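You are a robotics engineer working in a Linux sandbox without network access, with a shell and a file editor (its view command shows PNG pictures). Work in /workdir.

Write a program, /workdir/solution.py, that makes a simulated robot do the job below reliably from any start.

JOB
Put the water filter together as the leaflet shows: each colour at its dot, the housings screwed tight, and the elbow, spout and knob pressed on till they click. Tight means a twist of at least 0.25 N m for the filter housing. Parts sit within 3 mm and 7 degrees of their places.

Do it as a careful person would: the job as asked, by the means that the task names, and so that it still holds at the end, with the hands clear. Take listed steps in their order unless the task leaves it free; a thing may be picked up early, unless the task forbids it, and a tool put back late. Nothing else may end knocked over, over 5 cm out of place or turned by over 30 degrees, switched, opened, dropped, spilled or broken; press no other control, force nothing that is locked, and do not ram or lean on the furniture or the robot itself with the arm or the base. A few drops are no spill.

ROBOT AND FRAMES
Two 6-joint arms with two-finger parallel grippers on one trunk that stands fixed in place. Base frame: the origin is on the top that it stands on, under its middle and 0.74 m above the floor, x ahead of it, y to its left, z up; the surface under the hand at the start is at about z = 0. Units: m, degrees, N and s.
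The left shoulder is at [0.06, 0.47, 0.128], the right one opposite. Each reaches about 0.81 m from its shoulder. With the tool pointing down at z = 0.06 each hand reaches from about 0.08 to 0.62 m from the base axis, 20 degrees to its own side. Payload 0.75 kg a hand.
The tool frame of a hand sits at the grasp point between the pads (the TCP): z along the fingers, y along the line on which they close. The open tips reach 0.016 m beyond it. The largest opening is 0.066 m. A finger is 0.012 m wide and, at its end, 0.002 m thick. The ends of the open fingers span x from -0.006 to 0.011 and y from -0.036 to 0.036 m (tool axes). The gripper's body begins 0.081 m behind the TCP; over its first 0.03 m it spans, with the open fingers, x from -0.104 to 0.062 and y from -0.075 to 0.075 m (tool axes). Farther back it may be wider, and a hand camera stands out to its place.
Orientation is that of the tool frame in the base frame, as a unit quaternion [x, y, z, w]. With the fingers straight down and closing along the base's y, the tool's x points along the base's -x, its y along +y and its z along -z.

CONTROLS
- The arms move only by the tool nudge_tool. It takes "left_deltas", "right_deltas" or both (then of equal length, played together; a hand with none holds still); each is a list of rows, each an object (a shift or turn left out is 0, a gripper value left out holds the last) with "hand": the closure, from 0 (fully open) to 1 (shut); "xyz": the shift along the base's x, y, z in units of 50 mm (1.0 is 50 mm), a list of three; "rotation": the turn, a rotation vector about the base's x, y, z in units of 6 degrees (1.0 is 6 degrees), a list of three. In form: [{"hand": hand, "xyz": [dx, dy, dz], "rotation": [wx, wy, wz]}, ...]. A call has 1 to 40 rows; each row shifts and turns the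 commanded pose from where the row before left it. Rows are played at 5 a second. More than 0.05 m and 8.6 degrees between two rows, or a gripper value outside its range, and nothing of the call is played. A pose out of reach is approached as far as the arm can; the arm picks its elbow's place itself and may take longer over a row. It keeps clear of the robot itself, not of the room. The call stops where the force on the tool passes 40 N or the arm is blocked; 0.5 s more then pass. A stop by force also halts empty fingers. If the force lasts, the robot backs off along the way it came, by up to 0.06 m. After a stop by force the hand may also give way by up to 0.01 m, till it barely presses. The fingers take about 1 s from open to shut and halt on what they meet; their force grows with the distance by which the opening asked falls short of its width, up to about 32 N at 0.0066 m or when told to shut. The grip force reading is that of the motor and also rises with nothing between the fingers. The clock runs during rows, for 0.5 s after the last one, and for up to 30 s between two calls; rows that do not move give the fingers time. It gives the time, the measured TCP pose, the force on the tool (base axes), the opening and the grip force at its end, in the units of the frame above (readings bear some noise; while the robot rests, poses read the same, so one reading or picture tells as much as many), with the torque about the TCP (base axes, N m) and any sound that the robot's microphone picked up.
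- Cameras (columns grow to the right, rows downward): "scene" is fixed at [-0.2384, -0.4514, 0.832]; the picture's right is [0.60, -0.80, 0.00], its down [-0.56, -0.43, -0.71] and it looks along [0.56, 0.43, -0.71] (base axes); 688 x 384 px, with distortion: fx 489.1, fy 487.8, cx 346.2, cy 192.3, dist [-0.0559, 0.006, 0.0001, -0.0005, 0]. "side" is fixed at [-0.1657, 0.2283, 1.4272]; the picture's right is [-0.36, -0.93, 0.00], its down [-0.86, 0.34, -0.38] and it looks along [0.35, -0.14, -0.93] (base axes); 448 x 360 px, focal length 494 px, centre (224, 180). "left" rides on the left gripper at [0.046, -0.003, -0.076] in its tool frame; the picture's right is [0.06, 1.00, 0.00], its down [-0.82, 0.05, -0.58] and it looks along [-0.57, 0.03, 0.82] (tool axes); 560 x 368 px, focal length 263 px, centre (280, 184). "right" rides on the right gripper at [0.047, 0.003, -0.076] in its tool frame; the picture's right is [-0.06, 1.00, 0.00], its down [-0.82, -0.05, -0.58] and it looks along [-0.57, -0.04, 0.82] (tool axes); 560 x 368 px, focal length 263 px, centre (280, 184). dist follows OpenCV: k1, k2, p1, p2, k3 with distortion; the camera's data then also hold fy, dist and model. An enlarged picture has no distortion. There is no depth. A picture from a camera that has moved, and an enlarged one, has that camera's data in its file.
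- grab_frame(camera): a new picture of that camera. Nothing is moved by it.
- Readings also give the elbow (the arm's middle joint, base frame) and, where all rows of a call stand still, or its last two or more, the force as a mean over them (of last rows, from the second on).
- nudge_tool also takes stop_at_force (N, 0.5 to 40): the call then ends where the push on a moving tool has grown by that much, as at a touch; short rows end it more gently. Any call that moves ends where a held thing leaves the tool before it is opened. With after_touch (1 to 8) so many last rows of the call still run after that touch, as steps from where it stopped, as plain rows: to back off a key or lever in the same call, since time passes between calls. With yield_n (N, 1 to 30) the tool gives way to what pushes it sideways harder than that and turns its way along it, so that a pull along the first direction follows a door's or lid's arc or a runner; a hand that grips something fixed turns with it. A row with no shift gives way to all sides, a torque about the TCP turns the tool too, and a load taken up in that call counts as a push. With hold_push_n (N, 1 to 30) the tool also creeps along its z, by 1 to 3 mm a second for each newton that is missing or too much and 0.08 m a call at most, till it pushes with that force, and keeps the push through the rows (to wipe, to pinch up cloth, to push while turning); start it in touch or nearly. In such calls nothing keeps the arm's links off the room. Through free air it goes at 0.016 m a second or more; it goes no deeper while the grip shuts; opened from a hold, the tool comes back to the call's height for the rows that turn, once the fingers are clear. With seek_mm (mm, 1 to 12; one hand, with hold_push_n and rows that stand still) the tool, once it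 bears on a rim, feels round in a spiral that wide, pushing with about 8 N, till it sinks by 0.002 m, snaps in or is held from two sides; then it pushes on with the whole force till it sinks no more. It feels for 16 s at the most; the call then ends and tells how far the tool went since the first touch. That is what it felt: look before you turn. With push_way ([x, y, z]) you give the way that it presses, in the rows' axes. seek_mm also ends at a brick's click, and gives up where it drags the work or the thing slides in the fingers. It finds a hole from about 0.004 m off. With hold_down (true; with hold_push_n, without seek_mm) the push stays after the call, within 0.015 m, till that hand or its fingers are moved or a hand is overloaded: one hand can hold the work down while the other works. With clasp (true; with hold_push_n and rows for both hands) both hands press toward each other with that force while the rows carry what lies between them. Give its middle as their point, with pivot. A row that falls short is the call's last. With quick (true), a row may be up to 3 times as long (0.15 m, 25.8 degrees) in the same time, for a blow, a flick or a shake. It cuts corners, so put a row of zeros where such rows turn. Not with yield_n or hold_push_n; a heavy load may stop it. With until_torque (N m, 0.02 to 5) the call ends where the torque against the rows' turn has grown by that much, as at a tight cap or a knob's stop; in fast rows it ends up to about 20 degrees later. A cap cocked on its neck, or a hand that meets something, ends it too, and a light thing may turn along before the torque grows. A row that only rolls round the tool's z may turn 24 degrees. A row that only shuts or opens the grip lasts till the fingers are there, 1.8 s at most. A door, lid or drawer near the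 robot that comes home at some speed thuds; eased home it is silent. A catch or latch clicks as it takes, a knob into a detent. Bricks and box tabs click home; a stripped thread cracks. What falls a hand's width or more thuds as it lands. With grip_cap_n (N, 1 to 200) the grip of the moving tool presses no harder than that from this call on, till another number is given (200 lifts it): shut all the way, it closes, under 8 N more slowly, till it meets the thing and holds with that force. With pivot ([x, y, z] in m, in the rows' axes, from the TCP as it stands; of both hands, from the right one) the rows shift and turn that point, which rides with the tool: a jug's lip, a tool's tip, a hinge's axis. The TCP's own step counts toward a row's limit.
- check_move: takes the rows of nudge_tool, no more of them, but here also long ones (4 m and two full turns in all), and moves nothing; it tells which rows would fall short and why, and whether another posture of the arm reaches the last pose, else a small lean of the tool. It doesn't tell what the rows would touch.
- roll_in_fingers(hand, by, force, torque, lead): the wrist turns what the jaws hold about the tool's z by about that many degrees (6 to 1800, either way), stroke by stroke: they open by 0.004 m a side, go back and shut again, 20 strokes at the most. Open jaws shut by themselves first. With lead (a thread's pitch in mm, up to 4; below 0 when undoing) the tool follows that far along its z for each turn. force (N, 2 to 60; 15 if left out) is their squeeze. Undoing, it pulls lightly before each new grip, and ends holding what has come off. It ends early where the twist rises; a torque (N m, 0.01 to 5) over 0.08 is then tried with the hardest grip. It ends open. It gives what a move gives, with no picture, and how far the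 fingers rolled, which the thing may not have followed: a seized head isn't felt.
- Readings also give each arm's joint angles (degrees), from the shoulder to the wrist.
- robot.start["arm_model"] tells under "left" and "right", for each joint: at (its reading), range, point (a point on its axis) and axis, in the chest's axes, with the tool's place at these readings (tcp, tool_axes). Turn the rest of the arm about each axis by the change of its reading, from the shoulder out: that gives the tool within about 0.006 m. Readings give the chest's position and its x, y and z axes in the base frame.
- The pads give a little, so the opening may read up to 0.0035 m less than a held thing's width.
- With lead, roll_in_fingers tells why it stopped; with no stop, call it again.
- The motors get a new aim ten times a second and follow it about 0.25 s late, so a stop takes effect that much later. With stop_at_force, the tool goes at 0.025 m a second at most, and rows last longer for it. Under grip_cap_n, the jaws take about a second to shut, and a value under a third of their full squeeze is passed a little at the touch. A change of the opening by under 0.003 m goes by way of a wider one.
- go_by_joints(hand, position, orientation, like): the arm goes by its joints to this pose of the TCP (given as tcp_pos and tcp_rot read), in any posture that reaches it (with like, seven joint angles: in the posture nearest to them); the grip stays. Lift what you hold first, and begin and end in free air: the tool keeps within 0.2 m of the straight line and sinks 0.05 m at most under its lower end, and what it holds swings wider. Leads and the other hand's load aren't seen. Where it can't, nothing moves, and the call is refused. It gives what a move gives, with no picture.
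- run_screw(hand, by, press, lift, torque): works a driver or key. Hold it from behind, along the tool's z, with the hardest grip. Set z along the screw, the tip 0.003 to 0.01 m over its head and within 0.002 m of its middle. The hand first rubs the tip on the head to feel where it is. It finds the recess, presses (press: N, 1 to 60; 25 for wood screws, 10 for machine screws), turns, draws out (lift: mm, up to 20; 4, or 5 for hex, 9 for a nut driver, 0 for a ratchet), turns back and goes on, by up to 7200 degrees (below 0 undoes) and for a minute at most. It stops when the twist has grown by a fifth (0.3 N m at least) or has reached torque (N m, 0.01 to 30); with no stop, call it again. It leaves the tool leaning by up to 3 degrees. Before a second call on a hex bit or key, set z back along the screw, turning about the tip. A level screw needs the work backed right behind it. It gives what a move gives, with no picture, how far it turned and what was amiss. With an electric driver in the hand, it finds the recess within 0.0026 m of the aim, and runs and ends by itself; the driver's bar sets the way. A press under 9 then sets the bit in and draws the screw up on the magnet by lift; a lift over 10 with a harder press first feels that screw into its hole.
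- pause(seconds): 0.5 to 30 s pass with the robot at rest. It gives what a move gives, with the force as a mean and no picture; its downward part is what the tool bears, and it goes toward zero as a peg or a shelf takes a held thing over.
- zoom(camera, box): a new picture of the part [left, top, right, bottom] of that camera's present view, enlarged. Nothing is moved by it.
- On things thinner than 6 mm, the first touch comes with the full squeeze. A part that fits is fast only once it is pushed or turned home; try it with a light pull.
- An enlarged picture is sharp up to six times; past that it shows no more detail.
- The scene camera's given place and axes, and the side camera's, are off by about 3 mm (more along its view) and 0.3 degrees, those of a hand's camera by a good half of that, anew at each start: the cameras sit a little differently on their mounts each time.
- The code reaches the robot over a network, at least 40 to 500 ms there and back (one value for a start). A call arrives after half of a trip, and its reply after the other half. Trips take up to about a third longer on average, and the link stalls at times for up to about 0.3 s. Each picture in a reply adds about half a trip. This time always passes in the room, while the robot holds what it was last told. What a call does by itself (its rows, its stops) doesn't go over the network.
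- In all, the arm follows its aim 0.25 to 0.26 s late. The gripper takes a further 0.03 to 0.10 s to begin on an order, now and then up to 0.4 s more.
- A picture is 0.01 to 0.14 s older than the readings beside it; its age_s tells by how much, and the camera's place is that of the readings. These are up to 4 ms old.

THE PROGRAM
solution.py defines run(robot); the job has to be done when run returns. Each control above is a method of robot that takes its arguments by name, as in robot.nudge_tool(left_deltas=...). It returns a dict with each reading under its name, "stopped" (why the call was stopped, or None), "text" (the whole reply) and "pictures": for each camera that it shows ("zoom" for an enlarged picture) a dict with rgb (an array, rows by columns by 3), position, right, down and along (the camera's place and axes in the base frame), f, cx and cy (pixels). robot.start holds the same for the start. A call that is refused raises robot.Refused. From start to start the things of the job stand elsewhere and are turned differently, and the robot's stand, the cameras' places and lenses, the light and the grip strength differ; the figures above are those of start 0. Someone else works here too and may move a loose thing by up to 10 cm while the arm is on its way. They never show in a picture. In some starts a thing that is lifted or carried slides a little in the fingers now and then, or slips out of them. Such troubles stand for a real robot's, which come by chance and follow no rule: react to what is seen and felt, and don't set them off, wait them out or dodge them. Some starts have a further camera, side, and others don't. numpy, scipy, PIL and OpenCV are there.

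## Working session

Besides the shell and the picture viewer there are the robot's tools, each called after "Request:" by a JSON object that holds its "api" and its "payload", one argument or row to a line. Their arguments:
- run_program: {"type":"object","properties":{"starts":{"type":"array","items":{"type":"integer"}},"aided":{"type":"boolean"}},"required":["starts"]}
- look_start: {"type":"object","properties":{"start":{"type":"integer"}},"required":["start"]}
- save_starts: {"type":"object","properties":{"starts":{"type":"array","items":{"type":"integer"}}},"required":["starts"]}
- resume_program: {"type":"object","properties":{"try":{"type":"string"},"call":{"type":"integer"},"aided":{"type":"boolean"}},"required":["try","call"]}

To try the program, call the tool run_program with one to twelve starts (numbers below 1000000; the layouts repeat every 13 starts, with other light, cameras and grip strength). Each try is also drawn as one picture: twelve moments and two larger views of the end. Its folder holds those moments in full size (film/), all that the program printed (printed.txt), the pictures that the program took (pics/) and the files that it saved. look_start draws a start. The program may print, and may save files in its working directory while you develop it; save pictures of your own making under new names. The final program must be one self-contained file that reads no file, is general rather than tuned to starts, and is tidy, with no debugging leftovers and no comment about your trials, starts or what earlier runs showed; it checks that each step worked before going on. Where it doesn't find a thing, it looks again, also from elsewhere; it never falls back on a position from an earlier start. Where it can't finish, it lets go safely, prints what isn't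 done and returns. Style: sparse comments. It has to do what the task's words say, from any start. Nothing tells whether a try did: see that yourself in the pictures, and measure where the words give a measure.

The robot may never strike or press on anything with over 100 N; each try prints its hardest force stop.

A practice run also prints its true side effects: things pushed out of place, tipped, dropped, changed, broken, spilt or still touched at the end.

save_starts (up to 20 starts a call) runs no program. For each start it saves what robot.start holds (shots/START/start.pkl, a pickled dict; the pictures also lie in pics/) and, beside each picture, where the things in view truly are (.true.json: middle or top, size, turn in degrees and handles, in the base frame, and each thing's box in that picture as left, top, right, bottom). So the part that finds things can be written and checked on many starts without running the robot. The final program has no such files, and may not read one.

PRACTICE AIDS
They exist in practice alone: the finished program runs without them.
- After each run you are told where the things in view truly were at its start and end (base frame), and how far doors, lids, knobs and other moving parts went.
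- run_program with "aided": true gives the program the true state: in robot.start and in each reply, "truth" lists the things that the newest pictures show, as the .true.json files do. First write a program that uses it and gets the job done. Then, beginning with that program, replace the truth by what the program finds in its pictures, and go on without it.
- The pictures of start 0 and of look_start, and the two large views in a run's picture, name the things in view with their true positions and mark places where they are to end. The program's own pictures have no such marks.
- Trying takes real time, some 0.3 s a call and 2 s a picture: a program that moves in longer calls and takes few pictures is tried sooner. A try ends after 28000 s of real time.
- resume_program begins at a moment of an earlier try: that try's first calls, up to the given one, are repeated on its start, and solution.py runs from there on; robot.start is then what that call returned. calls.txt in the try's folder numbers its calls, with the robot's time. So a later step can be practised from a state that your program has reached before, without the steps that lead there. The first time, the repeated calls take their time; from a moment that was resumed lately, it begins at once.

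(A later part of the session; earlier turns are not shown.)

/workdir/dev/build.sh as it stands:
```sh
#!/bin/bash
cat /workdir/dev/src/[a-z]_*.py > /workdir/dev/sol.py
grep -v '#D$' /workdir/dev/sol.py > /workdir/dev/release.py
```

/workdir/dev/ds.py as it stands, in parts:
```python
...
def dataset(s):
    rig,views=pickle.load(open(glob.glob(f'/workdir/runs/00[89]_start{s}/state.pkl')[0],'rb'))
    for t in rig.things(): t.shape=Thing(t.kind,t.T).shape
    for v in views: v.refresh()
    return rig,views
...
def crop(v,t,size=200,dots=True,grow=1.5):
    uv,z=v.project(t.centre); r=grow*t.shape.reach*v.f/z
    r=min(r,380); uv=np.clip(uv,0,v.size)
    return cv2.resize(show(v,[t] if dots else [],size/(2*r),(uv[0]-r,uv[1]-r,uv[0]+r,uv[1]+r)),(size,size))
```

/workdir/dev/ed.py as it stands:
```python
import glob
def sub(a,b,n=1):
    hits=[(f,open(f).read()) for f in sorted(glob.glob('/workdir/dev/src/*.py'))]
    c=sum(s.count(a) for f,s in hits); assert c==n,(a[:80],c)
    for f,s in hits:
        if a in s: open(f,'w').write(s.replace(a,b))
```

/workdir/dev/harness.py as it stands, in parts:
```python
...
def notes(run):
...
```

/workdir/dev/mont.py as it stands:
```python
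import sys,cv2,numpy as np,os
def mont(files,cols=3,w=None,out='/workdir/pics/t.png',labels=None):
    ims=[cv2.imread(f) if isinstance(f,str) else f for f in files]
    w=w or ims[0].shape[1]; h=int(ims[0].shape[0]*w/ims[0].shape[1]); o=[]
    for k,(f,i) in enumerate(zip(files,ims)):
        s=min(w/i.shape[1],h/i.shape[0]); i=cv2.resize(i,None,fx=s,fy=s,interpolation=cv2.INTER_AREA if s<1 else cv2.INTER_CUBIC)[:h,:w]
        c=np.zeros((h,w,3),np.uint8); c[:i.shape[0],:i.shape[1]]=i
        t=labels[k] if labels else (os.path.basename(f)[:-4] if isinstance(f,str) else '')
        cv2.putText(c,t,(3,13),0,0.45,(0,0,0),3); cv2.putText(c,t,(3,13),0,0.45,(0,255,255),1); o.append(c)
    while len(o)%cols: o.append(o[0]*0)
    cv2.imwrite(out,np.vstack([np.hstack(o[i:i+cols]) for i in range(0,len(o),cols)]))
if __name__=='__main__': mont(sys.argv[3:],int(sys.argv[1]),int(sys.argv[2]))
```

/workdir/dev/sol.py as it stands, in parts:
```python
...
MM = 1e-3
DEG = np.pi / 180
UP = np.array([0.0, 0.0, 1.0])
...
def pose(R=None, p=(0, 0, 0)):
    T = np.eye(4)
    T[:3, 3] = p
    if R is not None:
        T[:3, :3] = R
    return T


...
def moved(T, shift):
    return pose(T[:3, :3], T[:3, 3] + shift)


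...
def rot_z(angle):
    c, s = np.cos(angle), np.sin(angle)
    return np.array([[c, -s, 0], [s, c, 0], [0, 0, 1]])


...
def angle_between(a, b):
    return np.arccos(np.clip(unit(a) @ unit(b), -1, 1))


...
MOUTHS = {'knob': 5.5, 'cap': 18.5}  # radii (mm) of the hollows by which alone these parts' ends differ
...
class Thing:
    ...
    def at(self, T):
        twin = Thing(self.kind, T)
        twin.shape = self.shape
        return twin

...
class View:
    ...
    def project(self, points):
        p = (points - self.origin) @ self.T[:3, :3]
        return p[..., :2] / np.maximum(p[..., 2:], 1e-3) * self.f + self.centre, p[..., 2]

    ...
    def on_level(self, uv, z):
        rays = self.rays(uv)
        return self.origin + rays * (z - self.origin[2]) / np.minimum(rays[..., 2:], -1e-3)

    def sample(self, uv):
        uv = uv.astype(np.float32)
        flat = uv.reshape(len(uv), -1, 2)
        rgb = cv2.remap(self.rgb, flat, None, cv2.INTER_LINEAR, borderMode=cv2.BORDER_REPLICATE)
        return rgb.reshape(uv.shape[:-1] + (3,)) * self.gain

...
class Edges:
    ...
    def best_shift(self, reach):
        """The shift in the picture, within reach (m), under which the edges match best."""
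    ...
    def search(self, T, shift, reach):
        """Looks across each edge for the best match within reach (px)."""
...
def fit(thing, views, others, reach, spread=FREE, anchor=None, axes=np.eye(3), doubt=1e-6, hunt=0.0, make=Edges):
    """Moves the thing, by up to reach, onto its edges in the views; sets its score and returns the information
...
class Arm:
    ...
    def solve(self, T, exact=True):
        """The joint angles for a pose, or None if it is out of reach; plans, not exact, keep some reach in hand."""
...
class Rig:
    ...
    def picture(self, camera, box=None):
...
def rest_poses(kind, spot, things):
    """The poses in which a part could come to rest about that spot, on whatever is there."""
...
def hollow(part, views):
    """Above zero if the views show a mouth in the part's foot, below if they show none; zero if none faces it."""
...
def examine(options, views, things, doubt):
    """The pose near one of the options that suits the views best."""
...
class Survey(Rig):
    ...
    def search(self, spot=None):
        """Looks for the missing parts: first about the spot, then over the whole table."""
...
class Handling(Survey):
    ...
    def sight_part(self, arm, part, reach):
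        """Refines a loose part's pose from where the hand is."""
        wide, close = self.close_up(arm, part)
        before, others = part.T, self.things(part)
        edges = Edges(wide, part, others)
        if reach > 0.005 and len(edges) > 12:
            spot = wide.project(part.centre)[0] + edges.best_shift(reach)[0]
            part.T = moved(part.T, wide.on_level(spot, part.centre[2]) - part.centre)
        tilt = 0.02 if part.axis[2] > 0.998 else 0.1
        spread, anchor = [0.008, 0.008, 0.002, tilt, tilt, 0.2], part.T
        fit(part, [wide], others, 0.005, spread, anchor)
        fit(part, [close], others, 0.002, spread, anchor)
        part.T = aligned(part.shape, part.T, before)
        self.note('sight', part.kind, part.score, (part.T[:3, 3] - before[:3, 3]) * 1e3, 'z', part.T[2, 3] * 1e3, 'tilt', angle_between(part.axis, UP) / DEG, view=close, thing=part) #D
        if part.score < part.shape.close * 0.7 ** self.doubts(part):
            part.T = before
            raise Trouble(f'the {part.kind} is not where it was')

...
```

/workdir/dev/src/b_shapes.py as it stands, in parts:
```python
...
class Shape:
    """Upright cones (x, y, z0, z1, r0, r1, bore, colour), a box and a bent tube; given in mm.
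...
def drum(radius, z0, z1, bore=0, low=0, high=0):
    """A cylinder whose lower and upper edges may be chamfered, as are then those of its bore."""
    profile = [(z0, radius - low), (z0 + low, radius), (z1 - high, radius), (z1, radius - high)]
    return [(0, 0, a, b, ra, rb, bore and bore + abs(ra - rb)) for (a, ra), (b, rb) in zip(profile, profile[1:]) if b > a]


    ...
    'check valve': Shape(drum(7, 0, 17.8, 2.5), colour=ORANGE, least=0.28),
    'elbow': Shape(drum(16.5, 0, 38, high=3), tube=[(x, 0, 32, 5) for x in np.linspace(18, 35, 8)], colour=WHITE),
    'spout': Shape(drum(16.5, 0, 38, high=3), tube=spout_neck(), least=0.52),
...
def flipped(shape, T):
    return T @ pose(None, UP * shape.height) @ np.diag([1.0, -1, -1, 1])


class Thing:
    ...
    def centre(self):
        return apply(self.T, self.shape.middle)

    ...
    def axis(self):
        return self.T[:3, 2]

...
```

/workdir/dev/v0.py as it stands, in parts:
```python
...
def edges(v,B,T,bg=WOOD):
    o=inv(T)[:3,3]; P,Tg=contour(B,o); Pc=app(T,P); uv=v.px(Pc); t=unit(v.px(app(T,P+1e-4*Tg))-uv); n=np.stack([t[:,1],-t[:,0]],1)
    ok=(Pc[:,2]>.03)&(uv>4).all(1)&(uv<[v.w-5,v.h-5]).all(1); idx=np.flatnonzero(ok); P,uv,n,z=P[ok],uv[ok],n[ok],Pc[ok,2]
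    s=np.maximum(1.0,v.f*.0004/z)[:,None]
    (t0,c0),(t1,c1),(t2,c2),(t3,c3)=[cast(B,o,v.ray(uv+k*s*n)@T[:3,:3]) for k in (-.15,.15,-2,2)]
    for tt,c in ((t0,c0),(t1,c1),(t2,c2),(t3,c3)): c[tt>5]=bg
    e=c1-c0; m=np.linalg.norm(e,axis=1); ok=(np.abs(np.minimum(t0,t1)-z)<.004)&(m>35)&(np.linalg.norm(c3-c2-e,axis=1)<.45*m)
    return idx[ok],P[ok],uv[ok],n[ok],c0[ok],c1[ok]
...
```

View /workdir/pics/t.png

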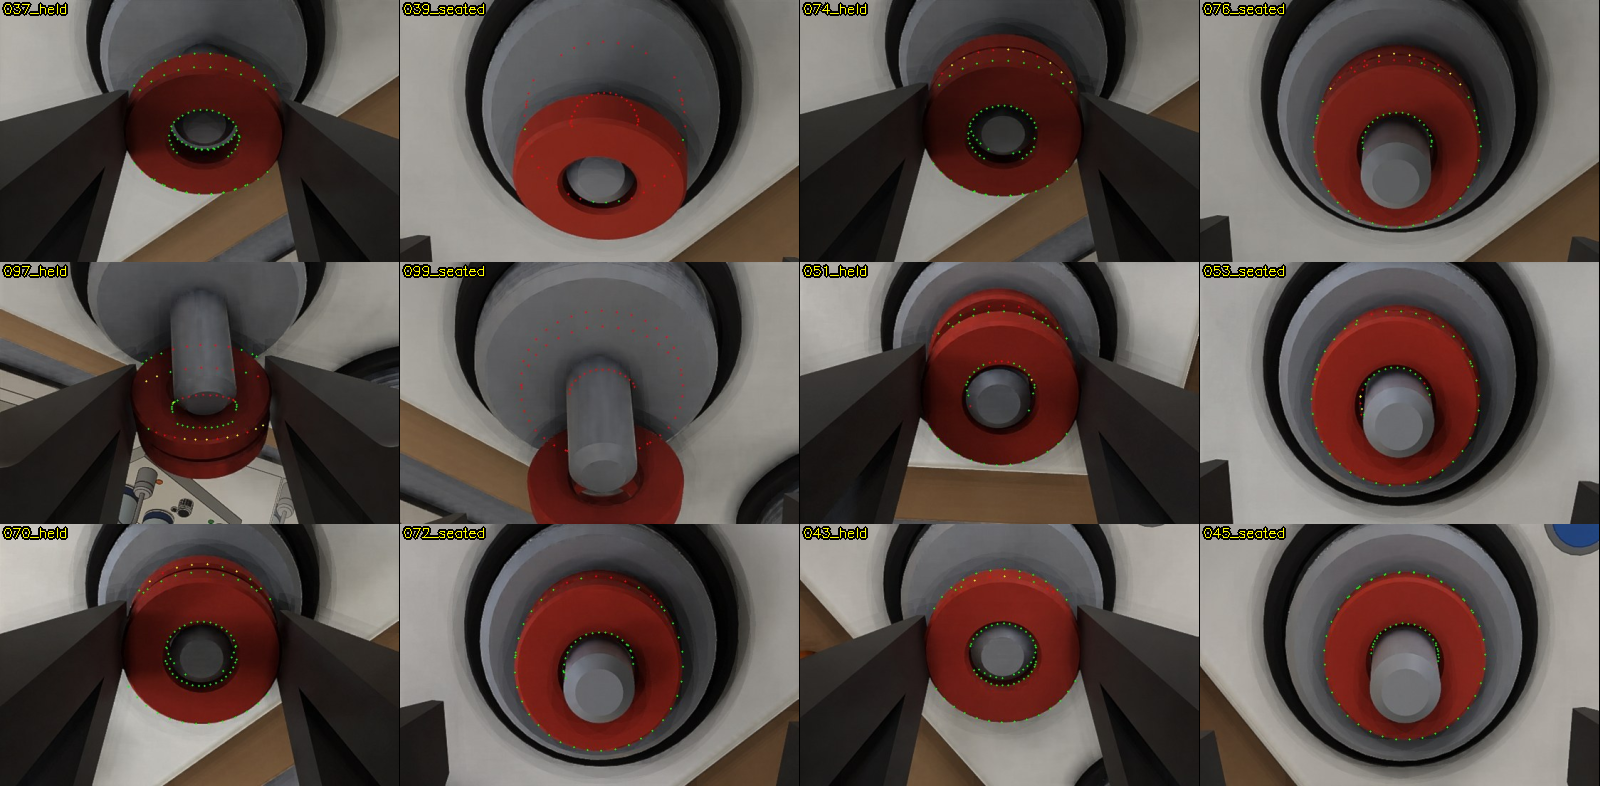

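```bash
cd /workdir/runs; grep -v ' trim \|  low \|  turn\|^ck\| base \|^Trouble' 037_start14/out.txt | awk -F@ '$1>=228 && $1<=800' | cut -c1-130 | grep -v 'sight\|grip\|held w'; echo; grep -v ' trim \|  low \|  turn\|^ck\| base \|^Trouble' 037_start13/out.txt | awk -F@ '$1>=345 && $1<=980' | cut -c1-130 | grep -v 'grip\|held w'
```

```text
249@227 TROUBLE the left arm was stopped: stopped in row 1 (left hand): the held thing left the tool; the commanded pose is now th
260@235[34] seated washer 0.02 [-0.,0.2,0.6] [-0.1,-0.6,-0.]
264@236[36] seated seal 0.49 [-0.3,0.3,-0.7] [-0.3,-0.4,-0.]
264@236 DONE seal
268@237[38] seated washer 0.31 [-0.2,-0.2,0.6] [-0.5,0.2,0.]
272@240[40] seated washer 0.32 [-0.2,-0.,0.] [0.1,-0.4,-0.]
276@243[42] seated seal 0.51 [-0.2,0.3,-1.3] [-0.3,-0.4,-0.]
276@243 DONE seal
281@248[44] seated washer 0.03 [0.333,0.242,-0.862] [0.72,-0.935,-0.018]
285@249[46] seated seal 0.69 [-0.4,-0.1,-1.1] [-0.1,0.2,0.]
285@249 DONE seal
295@262 found washer 0.60 [437.2,101.5,54.6] 0.06
295@262 found washer 0.41 [437.6,16.7,68.9] 20.13
295@262 PLAN washer [-85.,31.] left True 0.20 0.08 0.00 [105.6,229.,3.]
318@286 enter -2.20 [-0.5,0.,16.8] 2.97 [-2.4,1.1,1.6]
324@288[53] seated washer 0.72 [0.8,-0.3,6.9] [1.338,-0.179,0.021]
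324@288 TROUBLE the washer is not in its seat [438.,100.9,108.5,43.7] [373.,-461.5,284.9,66.2]
336@298[55] seated washer 0.02 [-0.2,0.3,-0.8] [-0.1,-0.,0.]
340@299[57] seated seal 0.55 [-0.5,0.2,-0.5] [-0.5,-0.3,0.]
340@299 DONE seal
344@300[59] seated washer 0.37 [1.1,0.1,5.7] [5.9,-3.9,-0.8]
348@301[61] seated seal 0.56 [-0.2,0.1,-1.3] [-0.3,-0.4,-0.]
348@301 DONE seal
353@307[63] seated washer 0.03 [-0.,-0.1,-0.2] [-0.2,0.1,0.]
357@308[65] seated seal 0.71 [-0.2,-0.1,-0.9] [-0.3,0.2,0.]
357@308 DONE seal
468@376 PLAN washer [-85.,31.] left True 0.18 0.06 0.00 [437.2,101.5,54.6]
492@398 enter -1.04 [-0.,-0.6,18.] 1.60 [-0.6,-1.,2.8]
498@400[72] seated washer 0.71 [0.2,-0.4,7.4] [-0.1,-5.6,-0.3]
498@400 TROUBLE the washer is not in its seat [437.8,103.8,103.3,44.] [378.7,-462.3,285.7,66.2]
510@409[74] seated washer 0.02 [-0.,0.1,-0.2] [-0.2,-0.2,-0.]
514@410[76] seated seal 0.48 [-0.2,0.3,-0.8] [-0.3,-0.3,-0.]
514@410 DONE seal
518@412[78] seated washer 0.30 [0.9,0.4,4.7] [0.609,-0.753,-0.042]
522@413[80] seated seal 0.59 [-0.1,0.4,-1.1] [-0.4,-0.4,0.]
522@413 DONE seal
527@418[82] seated washer 0.03 [0.4,0.2,-1.8] [0.456,-1.091,0.001]
531@419[84] seated seal 0.69 [-0.1,-0.,-0.7] [-0.3,0.1,0.]
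531@419 DONE seal
591@463 found washer 0.45 [438.4,99.7,55.8] 0.14
642@500 PLAN washer [0.,31.] left True 0.48 28.12 8.00 [437.6,16.7,68.9]
671@527 enter -0.09 [-0.2,0.1,18.9] 1.81 [-3.4,3.3,-0.6]
677@529[91] seated washer 0.81 [-0.3,-0.3,0.4] [-0.7,0.1,-0.]
677@529 DONE washer
677@529 PLAN washer [85.,31.] left False 1.33 7.97 8.00 [438.4,99.7,55.8]
698@549 PLAN washer [85.,31.] right True 0.21 0.00 0.00 [178.3,19.2,3.]
724@576 enter 2.63 [0.7,0.4,21.6] 0.28 [-0.8,-1.8,8.2]
739@587 enter -1.03 [0.3,-0.4,18.] 1.44 [-1.2,-1.5,1.8]
745@589[104] seated washer 0.87 [0.,-0.1,-0.2] [1.552,1.171,0.013]
745@589 DONE washer
745@589 TROUBLE no washer is to be seen [385.4,474.6,287.7,44.] [437.7,-67.1,103.3,44.]
761@605[106] seated washer 0.37 [-0.2,-0.2,0.5] [-0.6,0.2,-0.]
761@605 DONE washer
765@607[108] seated washer 0.33 [0.2,-0.5,0.1] [-0.6,-0.8,-0.]
765@607 DONE washer
770@612[110] seated washer 0.36 [0.307,-0.376,0.607] [-0.6,-0.2,0.]
770@612 DONE washer
770@612 PLAN sediment cartridge [-85.,31.] left True 0.05 0.63 0.00 [504.5,307.8,43.3]
787@628[113] held sediment cartridge 0.62 [-0.1,0.,-0.5] [0.1,0.1,-0.]
794@636 enter -0.70 [-0.3,-0.,12.8] 1.05 [-3.1,1.7,-1.4]
796@636[115] held sediment cartridge 0.60 [0.308,-0.005,0.059] [-0.,-1.1,-0.]

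345@323[39] seated washer 0.05 [-0.1,-0.3,-1.5] [-0.7,0.6,-0.]
345@323 TROUBLE the washer is not in its seat [434.7,20.3,113.3,43.7] [377.6,-461.1,287.2,66.2]
357@332[41] seated washer 0.02 [0.,-0.3,-1.5] [-0.4,0.6,0.]
361@333[43] seated seal 0.48 [0.264,0.749,0.173] [0.1,-0.6,-0.]
361@333 DONE seal
365@334[45] seated washer 0.37 [0.201,0.095,-0.099] [0.497,0.198,-0.001]
365@334 DONE washer
370@340[47] seated washer 0.02 [0.1,-0.2,-2.2] [-0.5,-0.3,-0.]
374@341[49] seated seal 0.70 [-0.6,-0.6,-0.2] [-0.4,0.,0.]
374@341 DONE seal
384@354 found washer 0.44 [437.2,17.2,70.8] 24.77
384@354 PLAN washer [0.,31.] left True 0.66 34.68 8.00 [211.4,219.1,15.1]
388@362[50] sight washer 0.91 [0.4,2.6,-2.4] z 10.48 tilt 44.04
391@363[51] sight washer 0.92 [0.1,0.4,-0.2] z 10.24 tilt 42.95
404@379 enter -4.99 [-1.2,1.,14.] 1.40 [-5.1,5.7,-0.6]
410@382[56] seated washer 0.68 [0.5,0.006,0.597] [0.523,0.129,-0.002]
410@382 DONE washer
410@382 PLAN washer [85.,31.] right True 1.52 39.09 15.00 [437.2,17.2,70.8]
415@391[57] sight washer 0.29 [4.8,-6.,1.] z 69.09 tilt 31.16
415@391 TROUBLE the washer is not where it was [375.6,473.8,284.3,43.8] [448.5,-1.7,99.8,44.]
431@407[59] seated washer 0.25 [0.1,0.1,0.6] [-1.4,3.,-0.]
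435@409[61] seated washer 0.23 [0.27,-0.421,0.668] [-3.3,1.3,0.2]
439@411[63] seated seal 0.55 [-0.1,0.4,-1.] [-0.,-0.5,-0.]
439@411 DONE seal
443@412[65] seated washer 0.39 [-0.,-0.,0.2] [0.465,0.034,-0.001]
443@412 DONE washer
448@418[67] seated washer 0.00 [0.,0.,0.] [0.,-0.,-0.]
452@419[69] seated seal 0.65 [-0.6,-0.6,-0.5] [-0.3,0.2,0.]
452@419 DONE seal
462@432 found washer 0.42 [436.3,17.6,54.6] 0.01
571@494 PLAN washer [0.,31.] left True 0.57 8.00 8.00 [436.3,17.6,54.6]
576@503[70] sight washer 0.56 [1.1,-0.7,3.5] z 55.08 tilt 1.04
579@504[71] sight washer 0.65 [-0.8,2.1,2.5] z 57.59 tilt 0.54
595@517 enter -0.21 [-0.3,-1.3,18.8] 2.10 [-0.5,0.2,5.1]
601@520[76] seated washer 0.63 [0.1,-0.2,5.9] [3.1,-3.4,-0.]
601@520 TROUBLE the washer is not in its seat [433.3,21.2,107.,44.] [382.2,-459.6,284.5,66.]
613@529[78] seated washer 0.20 [-0.1,-0.2,-0.7] [-0.5,4.5,-0.1]
617@530[80] seated seal 0.56 [-0.1,0.4,-0.6] [-0.1,-0.7,-0.]
617@530 DONE seal
621@532[82] seated washer 0.39 [0.,-0.2,-0.7] [0.584,0.038,0.005]
621@532 DONE washer
626@538[84] seated washer 0.02 [0.,0.,0.1] [0.1,0.,-0.]
630@539[86] seated seal 0.65 [-0.7,-0.6,-0.5] [-0.3,0.3,-0.]
630@539 DONE seal
694@580 found washer 0.44 [436.1,19.6,55.1] 0.09
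749@617 PLAN washer [85.,31.] right True 1.15 14.98 15.00 [436.1,19.6,55.1]
754@626[87] sight washer 0.42 [1.7,-0.6,-0.1] z 51.98 tilt 0.64
757@627[88] sight washer 0.39 [0.1,-0.3,-0.5] z 51.53 tilt 0.62
773@643 enter 3.72 [0.3,0.5,22.7] 0.75 [-4.5,-5.7,11.8]
784@650 enter 2.41 [0.9,0.6,21.4] 0.46 [-5.5,-7.2,14.]
802@663 enter 0.55 [-0.1,-2.6,19.5] 2.79 [5.2,4.2,9.3]
808@666[99] seated washer 0.00 [0.,0.,0.] [0.,0.,0.]
808@666 TROUBLE the washer is not in its seat [375.6,472.2,279.8,65.9] [426.,-73.9,97.7,44.1]
821@678[101] seated washer 0.00 [0.,0.,0.] [-0.,-0.,0.]
825@680[103] seated seal 0.58 [0.206,0.422,-0.712] [0.,-0.5,-0.]
825@680 DONE seal
829@681[105] seated washer 0.36 [0.1,-0.,-0.3] [0.2,-0.,-0.]
829@681 DONE washer
834@686[107] seated washer 0.01 [-0.,-0.1,-0.6] [-0.3,0.1,0.]
838@688[109] seated seal 0.55 [-0.7,-0.4,-0.3] [-0.2,0.3,0.]
838@688 DONE seal
847@699 found washer 0.48 [444.1,-58.9,66.1] 89.77
847@699 found washer 0.47 [463.4,-41.6,46.7] 13.06
847@699 PLAN washer [85.,31.] right False 1.51 9.12 22.00 [463.4,-41.6,46.7]
851@711[110] sight washer 0.87 [2.7,0.9,-1.3] z 42.45 tilt 10.75
854@712[111] sight washer 0.77 [-0.2,-0.6,0.1] z 42.55 tilt 11.28
870@729 PLAN washer [0.,31.] left True 0.66 8.00 8.00 [260.6,-98.,15.]
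875@740[113] sight washer 0.90 [0.3,3.2,-0.5] z 11.54 tilt 0.08
878@741[114] sight washer 0.91 [0.1,0.4,0.1] z 11.65 tilt 0.18
895@758 enter -0.69 [-1.2,0.1,18.3] 1.83 [-4.,4.7,0.6]
901@762[119] seated washer 0.82 [0.486,-0.524,0.408] [-0.4,-0.1,-0.]
901@762 DONE washer
901@762 PLAN washer [85.,31.] right False 2.57 50.96 40.00 [444.1,-58.9,66.1]
906@772[120] sight washer 0.81 [1.6,-2.1,0.6] z 66.67 tilt 86.52
909@773[121] sight washer 0.80 [-0.,0.6,-0.1] z 66.62 tilt 86.61
927@792 PLAN washer [85.,31.] right True 0.18 0.00 0.00 [260.,-97.5,15.]
931@796[123] sight washer 0.91 [0.913,0.591,1.145] z 13.15 tilt 0.37
934@797[124] sight washer 0.91 [0.444,-0.172,0.267] z 13.41 tilt 0.84
950@813 enter -1.91 [-0.1,-1.2,17.1] 1.22 [-2.4,-2.8,0.9]
956@816[129] seated washer 0.86 [-0.4,0.8,-0.6] [1.077,0.813,-0.048]
956@816 DONE washer
956@816 PLAN sediment cartridge [-85.,31.] left True 0.04 0.82 0.00 [512.5,301.9,43.1]
961@822[130] sight sediment cartridge 0.76 [-1.5,-1.5,0.7] z 12.91 tilt 0.46
964@823[131] sight sediment cartridge 0.56 [-0.3,0.2,0.1] z 13.01 tilt 0.60
971@830[132] held sediment cartridge 0.62 [-0.5,0.2,0.6] [0.293,-0.033,0.005]
978@838 enter -2.77 [-0.4,0.1,10.7] 1.38 [-4.,3.9,-1.4]
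980@838[134] held sediment cartridge 0.66 [0.1,0.1,-0.1] [0.1,-0.1,0.]
```

```bash
cd /workdir/runs; python - <<'E'
import re,glob,numpy as np,collections
D=collections.defaultdict(list)
for f in sorted(glob.glob('03[67]_*/out.txt')):
    L=[l for l in open(f) if ' trim ' not in l and '  low ' not in l]; kind=None
    for i,l in enumerate(L):
        m=re.search(r'PLAN (.*?) \[',l)
        if m: kind=m[1].split()[-1]
        m=re.search(r' enter (\S+) (\S+) (\S+) (\S+)',l)
        if m:
            nx=next((x for x in L[i+1:] if ' enter ' in x or 'TROUBLE' in x or 'DONE' in x or 'strokes' in x),'')
            D[kind].append((float(m[1]),'r' if ' enter ' in nx else 'T' if 'TROUBLE' in nx else ''))
for k,v in D.items(): print(k,len(v),' '.join(f'{a:.1f}{b}' for a,b in sorted(v) if a>0.5 or b))
E
python /workdir/dev/mont.py 4 400 037_start14/fits/0{38,40,59}_*.jpg 037_start13/fits/{045,061,312,314,271}_*.jpg
```

```text
seal 50 -0.4r 0.5 0.7 0.8 0.8 0.8 0.8 0.9 0.9r 1.4T 1.9
washer 61 -2.2T -1.0T -0.8T -0.2T 0.6T 0.6 0.7 0.7 0.8T 1.6 1.9T 2.4r 2.4r 2.5r 2.5r 2.6r 3.0r 3.0r 3.1r 3.3r 3.7r
cartridge 44 -0.7T 0.5 0.6 0.6 0.6 0.6 0.8 0.8 0.8 0.8 0.8 0.9 0.9 0.9 1.0 1.0
cap 42 0.5 0.6 0.8 0.9 1.0
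housing 76 -4.4r -3.4r -3.3r -3.0r -2.6r -2.5r -2.4r -2.4r -2.2r -2.1r -2.1r -1.4r -1.4r -1.2r -1.2r -1.1r -1.1r -1.0r -1.0r -0.7r -0.6r -0.5r -0.4r -0.4r -0.3r -0.2r -0.2r -0.0r 0.0r 0.2r 0.3r 0.5r 0.5r 0.5 0.5r 0.5T 0.8r 0.8 0.8 0.9r 0.9 0.9 0.9 1.0 1.0 1.0r 1.0 1.0 1.1 1.1 1.2 1.4 1.7r 2.7
limiter 9 0.6 0.8
valve 9 0.9
elbow 42 -0.0T 7.5r 7.9T 8.0T 9.2r 9.3r 9.5r 10.2r 10.6T 10.6T 10.6r 11.1T 11.2T 11.2r 11.3r 11.4r 11.6r 11.8r 12.1r 12.1r 12.2r 12.5T 12.7r 12.9T 13.0r 13.4r 13.4r 13.5r 14.0r 14.0r 14.2r 14.2T 14.9r 17.4T
spout 9 0.6
knob 10 -0.7T -0.7T 0.6 0.7 0.8
```

View /workdir/pics/t.png

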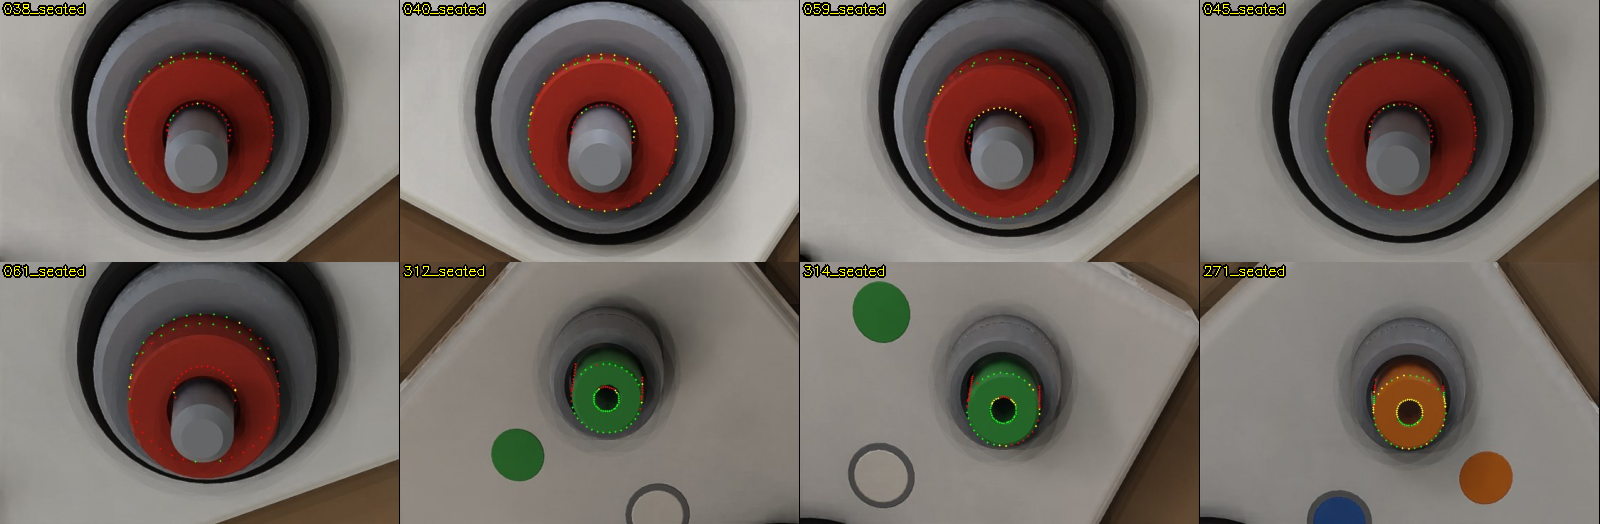

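```bash
cd /workdir/dev
for s in 13 14 16 17 18 19 20 21 22 23 24 25; do echo -n "$s:$(ls ../runs/037_start$s/pics/000_side.png 2>/dev/null | wc -l) "; done; echo
cat > e.py <<'E'
from ed import sub
# shift that suits level cameras too
sub('''    def sample(self, uv):
''','''    def shift_for(self, spot, pixels):
        """The least shift of the spot, rather level than upright, that moves it by so much in the picture."""
        J = (self.project(spot + MM * np.eye(3))[0] - self.project(spot)[0]).T / MM
        spread = J.T * [[1], [1], [0.1]]
        return spread @ np.linalg.solve(J @ spread, pixels)

    def sample(self, uv):
''')
sub('''            spot = wide.project(part.centre)[0] + edges.best_shift(reach)[0]
            part.T = moved(part.T, wide.on_level(spot, part.centre[2]) - part.centre)
''','''            part.T = moved(part.T, wide.shift_for(part.centre, edges.best_shift(reach)[0]))
''')
# mouth of the elbow
sub("""'elbow': Shape(drum(16.5, 0, 38, high=3), tube""","""'elbow': Shape(drum(16.5, 0, 26, 11.9) + drum(16.5, 26, 38, high=3), tube""")
E
python e.py; ./build.sh; cat t4.py; cat t20.py | head -40; cat t24.py
```

```text
13:1 14:1 16:1 17:1 18:1 19:1 20:1 21:1 22:1 23:1 24:1 25:1 
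from ds import *
import sys,os
WANT={'housing':3,'cap':3,'mineral cartridge':1,'washer':3,'flow limiter':1,'check valve':1,'carbon cartridge':1,'seal':3,'knob':1,'sediment cartridge':1,'elbow':1,'spout':1}
only=sys.argv[2].split(',') if len(sys.argv)>2 else None
for s in eval(sys.argv[1]):
    rig,views=dataset(s); t0=time.time(); tr=truth(s)
    if only: views=[v for v in views if v.camera in only]
    for v in views: v.maps={}; v.hide_balls(STAND); v.balance(rig.things())
    fit(rig.board,views,[rig.base,rig.leaflet],0.008,LEVEL,doubt=0.002)
    out=[]
    for k,n in WANT.items():
        f=find_parts(k,n,views,rig.things(),[],(TABLE_LOW,TABLE_HIGH),bool(int(os.environ.get("ASTRAY",0)))); rig.parts+=f
        for t in f:
            c=[x for x in tr if k in x['name'] and norm(np.array(x['centre'])-t.centre)<.03]
            tilt=round(angle_between(t.axis,UP)/DEG)
            if c:
                e=norm(np.array(c[0]['centre'])-t.centre)*1e3; bad=e>8 or abs(min(tilt,180-tilt)-min(c[0]['tilt'],180-c[0]['tilt']))>8 or t.score<.33
                out.append(f"{k[:4]}:{t.score:.2f}"+(f"!e{e:.0f},t{tilt}/{c[0]['tilt']}" if bad else ''))
            else: out.append(f"{k[:4]}:{t.score:.2f}?"+(f't{tilt}' if tilt>2 else ''))
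        if len(f)<n: out.append(f'MISSING-{k}')
    print(s,rig.board.T[:2,3],round(time.time()-t0),'s',*out,flush=True)
    for v in views: v.maps={}
    pickle.dump((rig,views),open(f'/tmp/found{s}.pkl','wb'))
from ds import *
import harness,sys
ims=[];lab=[]
for k,tag,v,t,o in harness.notes(sys.argv[1]):
    if len(sys.argv)>2 and str(k) not in sys.argv[2].split(','): continue
    s0=t.score; T=t.T
    fit(t,[v],o,0.002,[0.003]*3+[0.1]*3)
    e=t.edges[0] if t.edges else None
    print(k,tag,t.kind,f'{s0:.2f} {t.score:.2f}',e and f'scale {e.scale/1e3:.1f} n {len(e)} blur {e.blur:.1f}',log_pose(inv(T)@t.T)*[1e3,1e3,1e3,57,57,57])
    ims.append(show(v,[t])); lab.append(f'{k} {tag} {t.score:.2f}')
mont(ims[:12],4,400,labels=lab)
from ds import *
import sys,sol
for s in eval(sys.argv[1]):
    rig,views=pickle.load(open(f'/tmp/found{s}.pkl','rb')); t0=time.time()
    for t in rig.things(): t.shape=Thing(t.kind,t.T).shape
    rig.__class__=Job; rig.steps=leaflet_steps(); rig.seats=sum(rig.steps,[]); rig.tried=[]; rig.lost=[]; rig.floor=0
    out=[]
    for seat in rig.seats:
        w=''
        for _ in range(5):
            loose=[t for t in rig.parts if t.kind==seat.kind]
            if not loose: w+='NONE'; break
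            move,part=rig.choose(seat) if hasattr(rig,'choose') else min([(plan(rig,t,rig.base.T@seat.place,seat.rise),t) for t in loose],key=lambda m:m[0].cost)
            if move.arm is None: w+=f'FAIL{(part.centre*1e3).round()}t{angle_between(part.axis,UP)/DEG:.0f}'; rig.parts.remove(part); break
            w+=f"{'' if part.kind==seat.kind else '*'}{move.arm.side[0]}{angle_between(move.take[:3,2],-UP)/DEG:.0f}/{angle_between(move.put[:3,2],-UP)/DEG:.0f}"
            part.T=move.put@inv(move.take)@move.start.part.T
            if move.final: rig.parts.remove(part); w+=f'({move.cost:.1f})'*bool(move.cost>2.5); break
            w+='>'
        rig.mark(seat,True); out.append(seat.kind[:2]+':'+w)
    print(s,round(time.time()-t0),'s',*out,flush=True)
```

```bash
cd /workdir/dev; cat > t27.py <<'E'
from ds import *
import harness,sys
for run in sorted(glob.glob('/workdir/runs/037_*')):
  out=[]
  for k,tag,v,t,o in harness.notes(run):
    if tag!='sight' or t.kind not in sys.argv[1].split(','): continue
    if t.kind=='housing' and t.axis[2]>.9 and k%3: continue
    r=[]
    for T in (t.T,flipped(t.shape,t.T)):
        p=t.at(T); tilt=0.02 if abs(p.axis[2])>.998 else .1
        for reach in (.005,.002): fit(p,[v],o,reach,[.008,.008,.002,tilt,tilt,.2],T)
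        r.append(p)
    out.append(f"{k}:t{angle_between(t.axis,UP)/DEG:.0f} {r[0].score:.2f}/{r[1].score:.2f}"+(f" h{hollow(r[0],[v]):.2f}/{hollow(r[1],[v]):.2f}" if t.kind in MOUTHS else ''))
  print(run[-2:],*out,sep=' | ')
E
python t27.py elbow; python t27.py knob;  python t27.py housing
```

```text
13 | 250:t88 0.52/0.38 | 251:t79 0.64/0.44 | 253:t0 0.53/0.57 | 254:t0 0.47/0.45 | 274:t1 0.59/0.55 | 275:t0 0.57/0.53 | 302:t1 0.69/0.45 | 303:t1 0.58/0.39 | 325:t1 0.68/0.51 | 326:t1 0.59/0.46 | 340:t1 0.66/0.53 | 341:t1 0.59/0.41 | 355:t0 0.44/0.55 | 356:t1 0.43/0.52 | 363:t1 0.49/0.50 | 364:t1 0.48/0.50 | 382:t1 0.69/0.47 | 383:t1 0.58/0.46 | 398:t1 0.67/0.52 | 399:t1 0.59/0.50 | 414:t0 0.44/0.55 | 415:t2 0.42/0.52 | 425:t0 0.54/0.57 | 426:t1 0.48/0.53
14 | 229:t1 0.74/0.44 | 230:t1 0.70/0.38
16 | 180:t1 0.72/0.44 | 181:t1 0.62/0.32
17
18 | 172:t0 0.78/0.44 | 173:t0 0.73/0.42 | 175:t1 0.76/0.40 | 176:t1 0.66/0.31
19
20 | 166:t0 0.77/0.45 | 167:t0 0.67/0.34 | 169:t0 0.69/0.35 | 170:t1 0.67/0.28
21 | 182:t1 0.75/0.43 | 183:t1 0.77/0.46 | 185:t0 0.74/0.37 | 186:t0 0.71/0.32
22 | 178:t0 0.82/0.53 | 179:t0 0.83/0.54 | 181:t0 0.81/0.47 | 182:t0 0.76/0.41
23
24
25 | 171:t0 0.75/0.40 | 172:t0 0.70/0.35
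13
14 | 243:t0 0.33/0.43 h0.00/-0.11 | 244:t0 0.38/0.46 h0.00/-0.12
16 | 194:t1 0.39/0.46 h0.00/-0.13 | 195:t1 0.37/0.44 h0.00/-0.10
17
18 | 189:t0 0.44/0.54 h0.00/-0.14 | 190:t0 0.48/0.50 h0.00/-0.10
19
20 | 186:t1 0.51/0.57 h0.00/-0.11 | 187:t1 0.52/0.57 h0.00/-0.14
21 | 206:t0 0.44/0.47 h0.00/-0.13 | 207:t1 0.45/0.49 h0.00/-0.08
22 | 196:t90 0.61/0.50 h0.00/0.00 | 197:t90 0.60/0.48 h0.00/0.00 | 199:t0 0.37/0.46 h0.00/-0.12 | 200:t1 0.43/0.48 h0.00/-0.11
23
24
25 | 188:t0 0.29/0.39 h0.00/-0.11 | 189:t1 0.42/0.42 h0.00/-0.12 | 194:t0 0.59/0.60 h0.00/-0.12 | 195:t0 0.55/0.52 h0.00/-0.14 | 200:t0 0.53/0.56 h0.00/-0.14 | 201:t0 0.55/0.45 h0.00/-0.13
13 | 174:t0 0.78/0.57 | 195:t0 0.69/0.55 | 198:t0 0.52/0.47 | 216:t0 0.69/0.56
14 | 156:t0 0.82/0.65 | 177:t0 0.72/0.57 | 180:t0 0.70/0.56 | 198:t0 0.82/0.61
16 | 147:t0 0.01/0.02
17
18 | 114:t90 0.83/0.64 | 115:t90 0.81/0.57 | 117:t0 0.64/0.48 | 134:t90 0.79/0.54 | 135:t90 0.77/0.54 | 137:t90 0.53/0.33 | 138:t91 0.51/0.49
19 | 102:t0 0.80/0.58 | 120:t1 0.68/0.54 | 123:t1 0.12/0.09 | 141:t91 0.84/0.56 | 142:t91 0.80/0.55 | 143:t89 0.04/0.05 | 144:t93 0.20/0.18 | 145:t87 0.12/0.12 | 146:t92 0.10/0.08 | 147:t84 0.07/0.11 | 148:t93 0.18/0.09 | 149:t90 0.02/0.02 | 150:t87 0.10/0.05 | 151:t87 0.12/0.11 | 152:t86 0.10/0.11
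20 | 111:t0 0.75/0.62 | 114:t0 0.68/0.61 | 132:t0 0.79/0.58
21 | 105:t0 0.65/0.46 | 147:t90 0.81/0.55 | 148:t90 0.79/0.55 | 150:t0 0.72/0.57
22 | 137:t90 0.75/0.58 | 138:t89 0.78/0.54 | 141:t0 0.69/0.53
23 | 96:t0 0.80/0.66 | 117:t0 0.74/0.59 | 120:t0 0.58/0.49 | 136:t90 0.78/0.55 | 137:t90 0.73/0.53 | 139:t91 0.01/0.02 | 140:t89 0.01/0.01 | 141:t89 0.01/0.02 | 142:t89 0.03/0.03 | 143:t89 0.03/0.00 | 144:t90 0.02/0.01 | 145:t90 0.02/0.01 | 146:t90 0.00/0.00 | 147:t91 0.01/0.01 | 148:t90 0.01/0.01
24 | 102:t0 0.80/0.62 | 126:t0 0.67/0.53 | 129:t0 0.55/0.47
25 | 111:t88 0.70/0.54 | 112:t90 0.78/0.79 | 114:t0 0.79/0.63 | 131:t90 0.76/0.54 | 132:t90 0.73/0.54 | 134:t90 0.83/0.68 | 135:t90 0.65/0.45 | 138:t0 0.54/0.41
```

Request:
{"api": "save_starts", "payload": {
  "starts": [900001,900002,900003,900004,900005,900006,900007,900008]
}}

```text
shots/900001: start.pkl, pics/000_scene.true.json, pics/000_right.true.json, pics/000_left.true.json, pics/000_side.true.json
shots/900002: start.pkl, pics/000_scene.true.json, pics/000_right.true.json, pics/000_left.true.json, pics/000_side.true.json
shots/900003: start.pkl, pics/000_scene.true.json, pics/000_right.true.json, pics/000_left.true.json, pics/000_side.true.json
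shots/900004: start.pkl, pics/000_scene.true.json, pics/000_right.true.json, pics/000_left.true.json, pics/000_side.true.json
shots/900005: start.pkl, pics/000_scene.true.json, pics/000_right.true.json, pics/000_left.true.json, pics/000_side.true.json
shots/900006: start.pkl, pics/000_scene.true.json, pics/000_right.true.json, pics/000_left.true.json, pics/000_side.true.json
shots/900007: start.pkl, pics/000_scene.true.json, pics/000_right.true.json, pics/000_left.true.json, pics/000_side.true.json
shots/900008: start.pkl, pics/000_scene.true.json, pics/000_right.true.json, pics/000_left.true.json, pics/000_side.true.json
```

```bash
cd /workdir/dev; cat > t27.py <<'E'
from ds import *
import harness,sys,collections
MOUTHS['elbow']=11.9
D=collections.defaultdict(list)
for run in sorted(glob.glob('/workdir/runs/03[67]_*')):
  for k,tag,v,t,o in harness.notes(run):
    if tag not in('sight','held') or t.kind not in MOUTHS or t.score<.25: continue
    D[t.kind,tag,run[-2:]=='13' and t.kind=='elbow'].append((round(hollow(t.at(flipped(t.shape,t.T)),[v])-hollow(t,[v]),2),run[-2:],k))
for k,v in sorted(D.items()):
    v.sort(); print(k,len(v),np.percentile([x[0] for x in v],[0,10,50,90,100]),v[-5:] if not k[2] else v[:8])
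rig,views=dataset(0)
E
python t27.py
```

```text
('cap', 'held', False) 89 [0. 0. 0. 0. 0.] [(0.0, 't7', 76), (0.0, 't7', 79), (0.0, 't7', 81), (0.0, 't7', 86), (0.0, 't7', 88)]
('cap', 'sight', False) 96 [-0.34 -0.14 -0.12 -0.11 -0.09] [(np.float32(-0.1), '18', 81), (np.float32(-0.1), '21', 91), (np.float32(-0.1), '22', 80), (np.float32(-0.1), '24', 88), (np.float32(-0.09), '16', 90)]
('elbow', 'held', False) 21 [-0.37 -0.35  0.    0.    0.01] [(0.0, '22', 185), (0.0, 't2', 200), (0.0, 't2', 203), (0.0, 't2', 205), (np.float32(0.01), '25', 175)]
('elbow', 'held', True) 89 [-0.21  0.    0.    0.17  0.17] [(np.float32(-0.21), '13', 392), (np.float32(-0.2), '13', 357), (np.float32(-0.09), '13', 290), (np.float32(-0.03), '13', 419), (0.0, '13', 252), (0.0, '13', 255), (0.0, '13', 257), (0.0, '13', 258)]
('elbow', 'sight', False) 26 [-0.51  -0.47  -0.3   -0.125 -0.09 ] [(np.float32(-0.16), '22', 181), (np.float32(-0.13), '20', 169), (np.float32(-0.12), '18', 175), (np.float32(-0.09), '21', 185), (np.float32(-0.09), 't2', 201)]
('elbow', 'sight', True) 24 [-0.57  0.    0.17  0.17  0.17] [(np.float32(-0.57), '13', 415), (np.float32(-0.13), '13', 275), (0.0, '13', 250), (0.0, '13', 251), (np.float32(0.08), '13', 414), (np.float32(0.1), '13', 426), (np.float32(0.14), '13', 274), (np.float32(0.14), '13', 356)]
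('knob', 'held', False) 23 [-0.21  -0.166 -0.12  -0.08   0.   ] [(np.float32(-0.08), '16', 196), (np.float32(-0.08), '16', 198), (np.float32(-0.08), '25', 193), (np.float32(-0.03), '14', 247), (0.0, '22', 198)]
('knob', 'sight', False) 21 [-0.18 -0.13 -0.11 -0.09  0.  ] [(np.float32(-0.1), '21', 207), (np.float32(-0.1), '22', 200), (np.float32(-0.09), '18', 190), (0.0, '22', 196), (0.0, '22', 197)]
```

```bash
cd /workdir/dev; cat > t23.py <<'E'
from ds import *
import harness,sys
ims=[];lab=[]
for k,tag,v,t,o in harness.notes('037_start13'):
    if k not in (250,302,415,275): continue
    opts=rest_poses('elbow',t.centre,o)
    t0=time.time(); b=examine(opts,[v],o,1e-6); print(k,len(opts),time.time()-t0,b.score,b.axis,b.T[:3,0],b.centre)
    best=None
    for a in range(0,360,20):
        p=t.at(flipped(t.shape,t.T)@pose(rot_z(a*DEG))); T=p.T
        for reach in (.008,.003): fit(p,[v],o,reach,[.008,.008,.002,.02,.02,.2] if k!=250 else [.008]*3+[.2]*3,T)
        if best is None or p.score>best.score: best=p
    print('   flipped',best.score,best.axis,best.T[:3,0],best.centre)
    fit(b,[v],o,.002)
    ims+=[crop(v,b,400,grow=1.1),crop(v,best,400,grow=1.1)]; lab+=[f'{k} ex {b.score:.2f}',f'flip {best.score:.2f}']
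mont(ims,4,400,labels=lab)
E
python t23.py
```

```text
250 85 1.3600611686706543 0.6230782204030989 [0.99  0.064 0.129] [ 0.102 -0.946 -0.307] [ 0.184 -0.156  0.018]
   flipped 0.4728295276599947 [-0.99  -0.054 -0.128] [ 0.014  0.879 -0.477] [ 0.187 -0.158  0.026]
275 68 1.210603952407837 0.5674978300298777 [ 0.004 -0.001 -1.   ] [ 0.823 -0.569  0.004] [0.438 0.263 0.031]
   flipped 0.5703678235934448 [-0.007  0.017 -1.   ] [-0.304  0.953  0.019] [0.438 0.263 0.031]
302 73 1.2570245265960693 0.7634322100457994 [-0.005  0.006  1.   ] [-0.9    0.436 -0.007] [0.481 0.3   0.034]
   flipped 0.4614625578555494 [ 0.003 -0.016 -1.   ] [-0.929  0.37  -0.009] [0.481 0.299 0.032]
415 68 1.4411747455596924 0.510986459668142 [ 0.001 -0.007 -1.   ] [ 0.512 -0.859  0.007] [0.342 0.302 0.03 ]
   flipped 0.5230340054858669 [-0.012  0.018 -1.   ] [ 0.758 -0.652 -0.021] [0.342 0.302 0.03 ]
```

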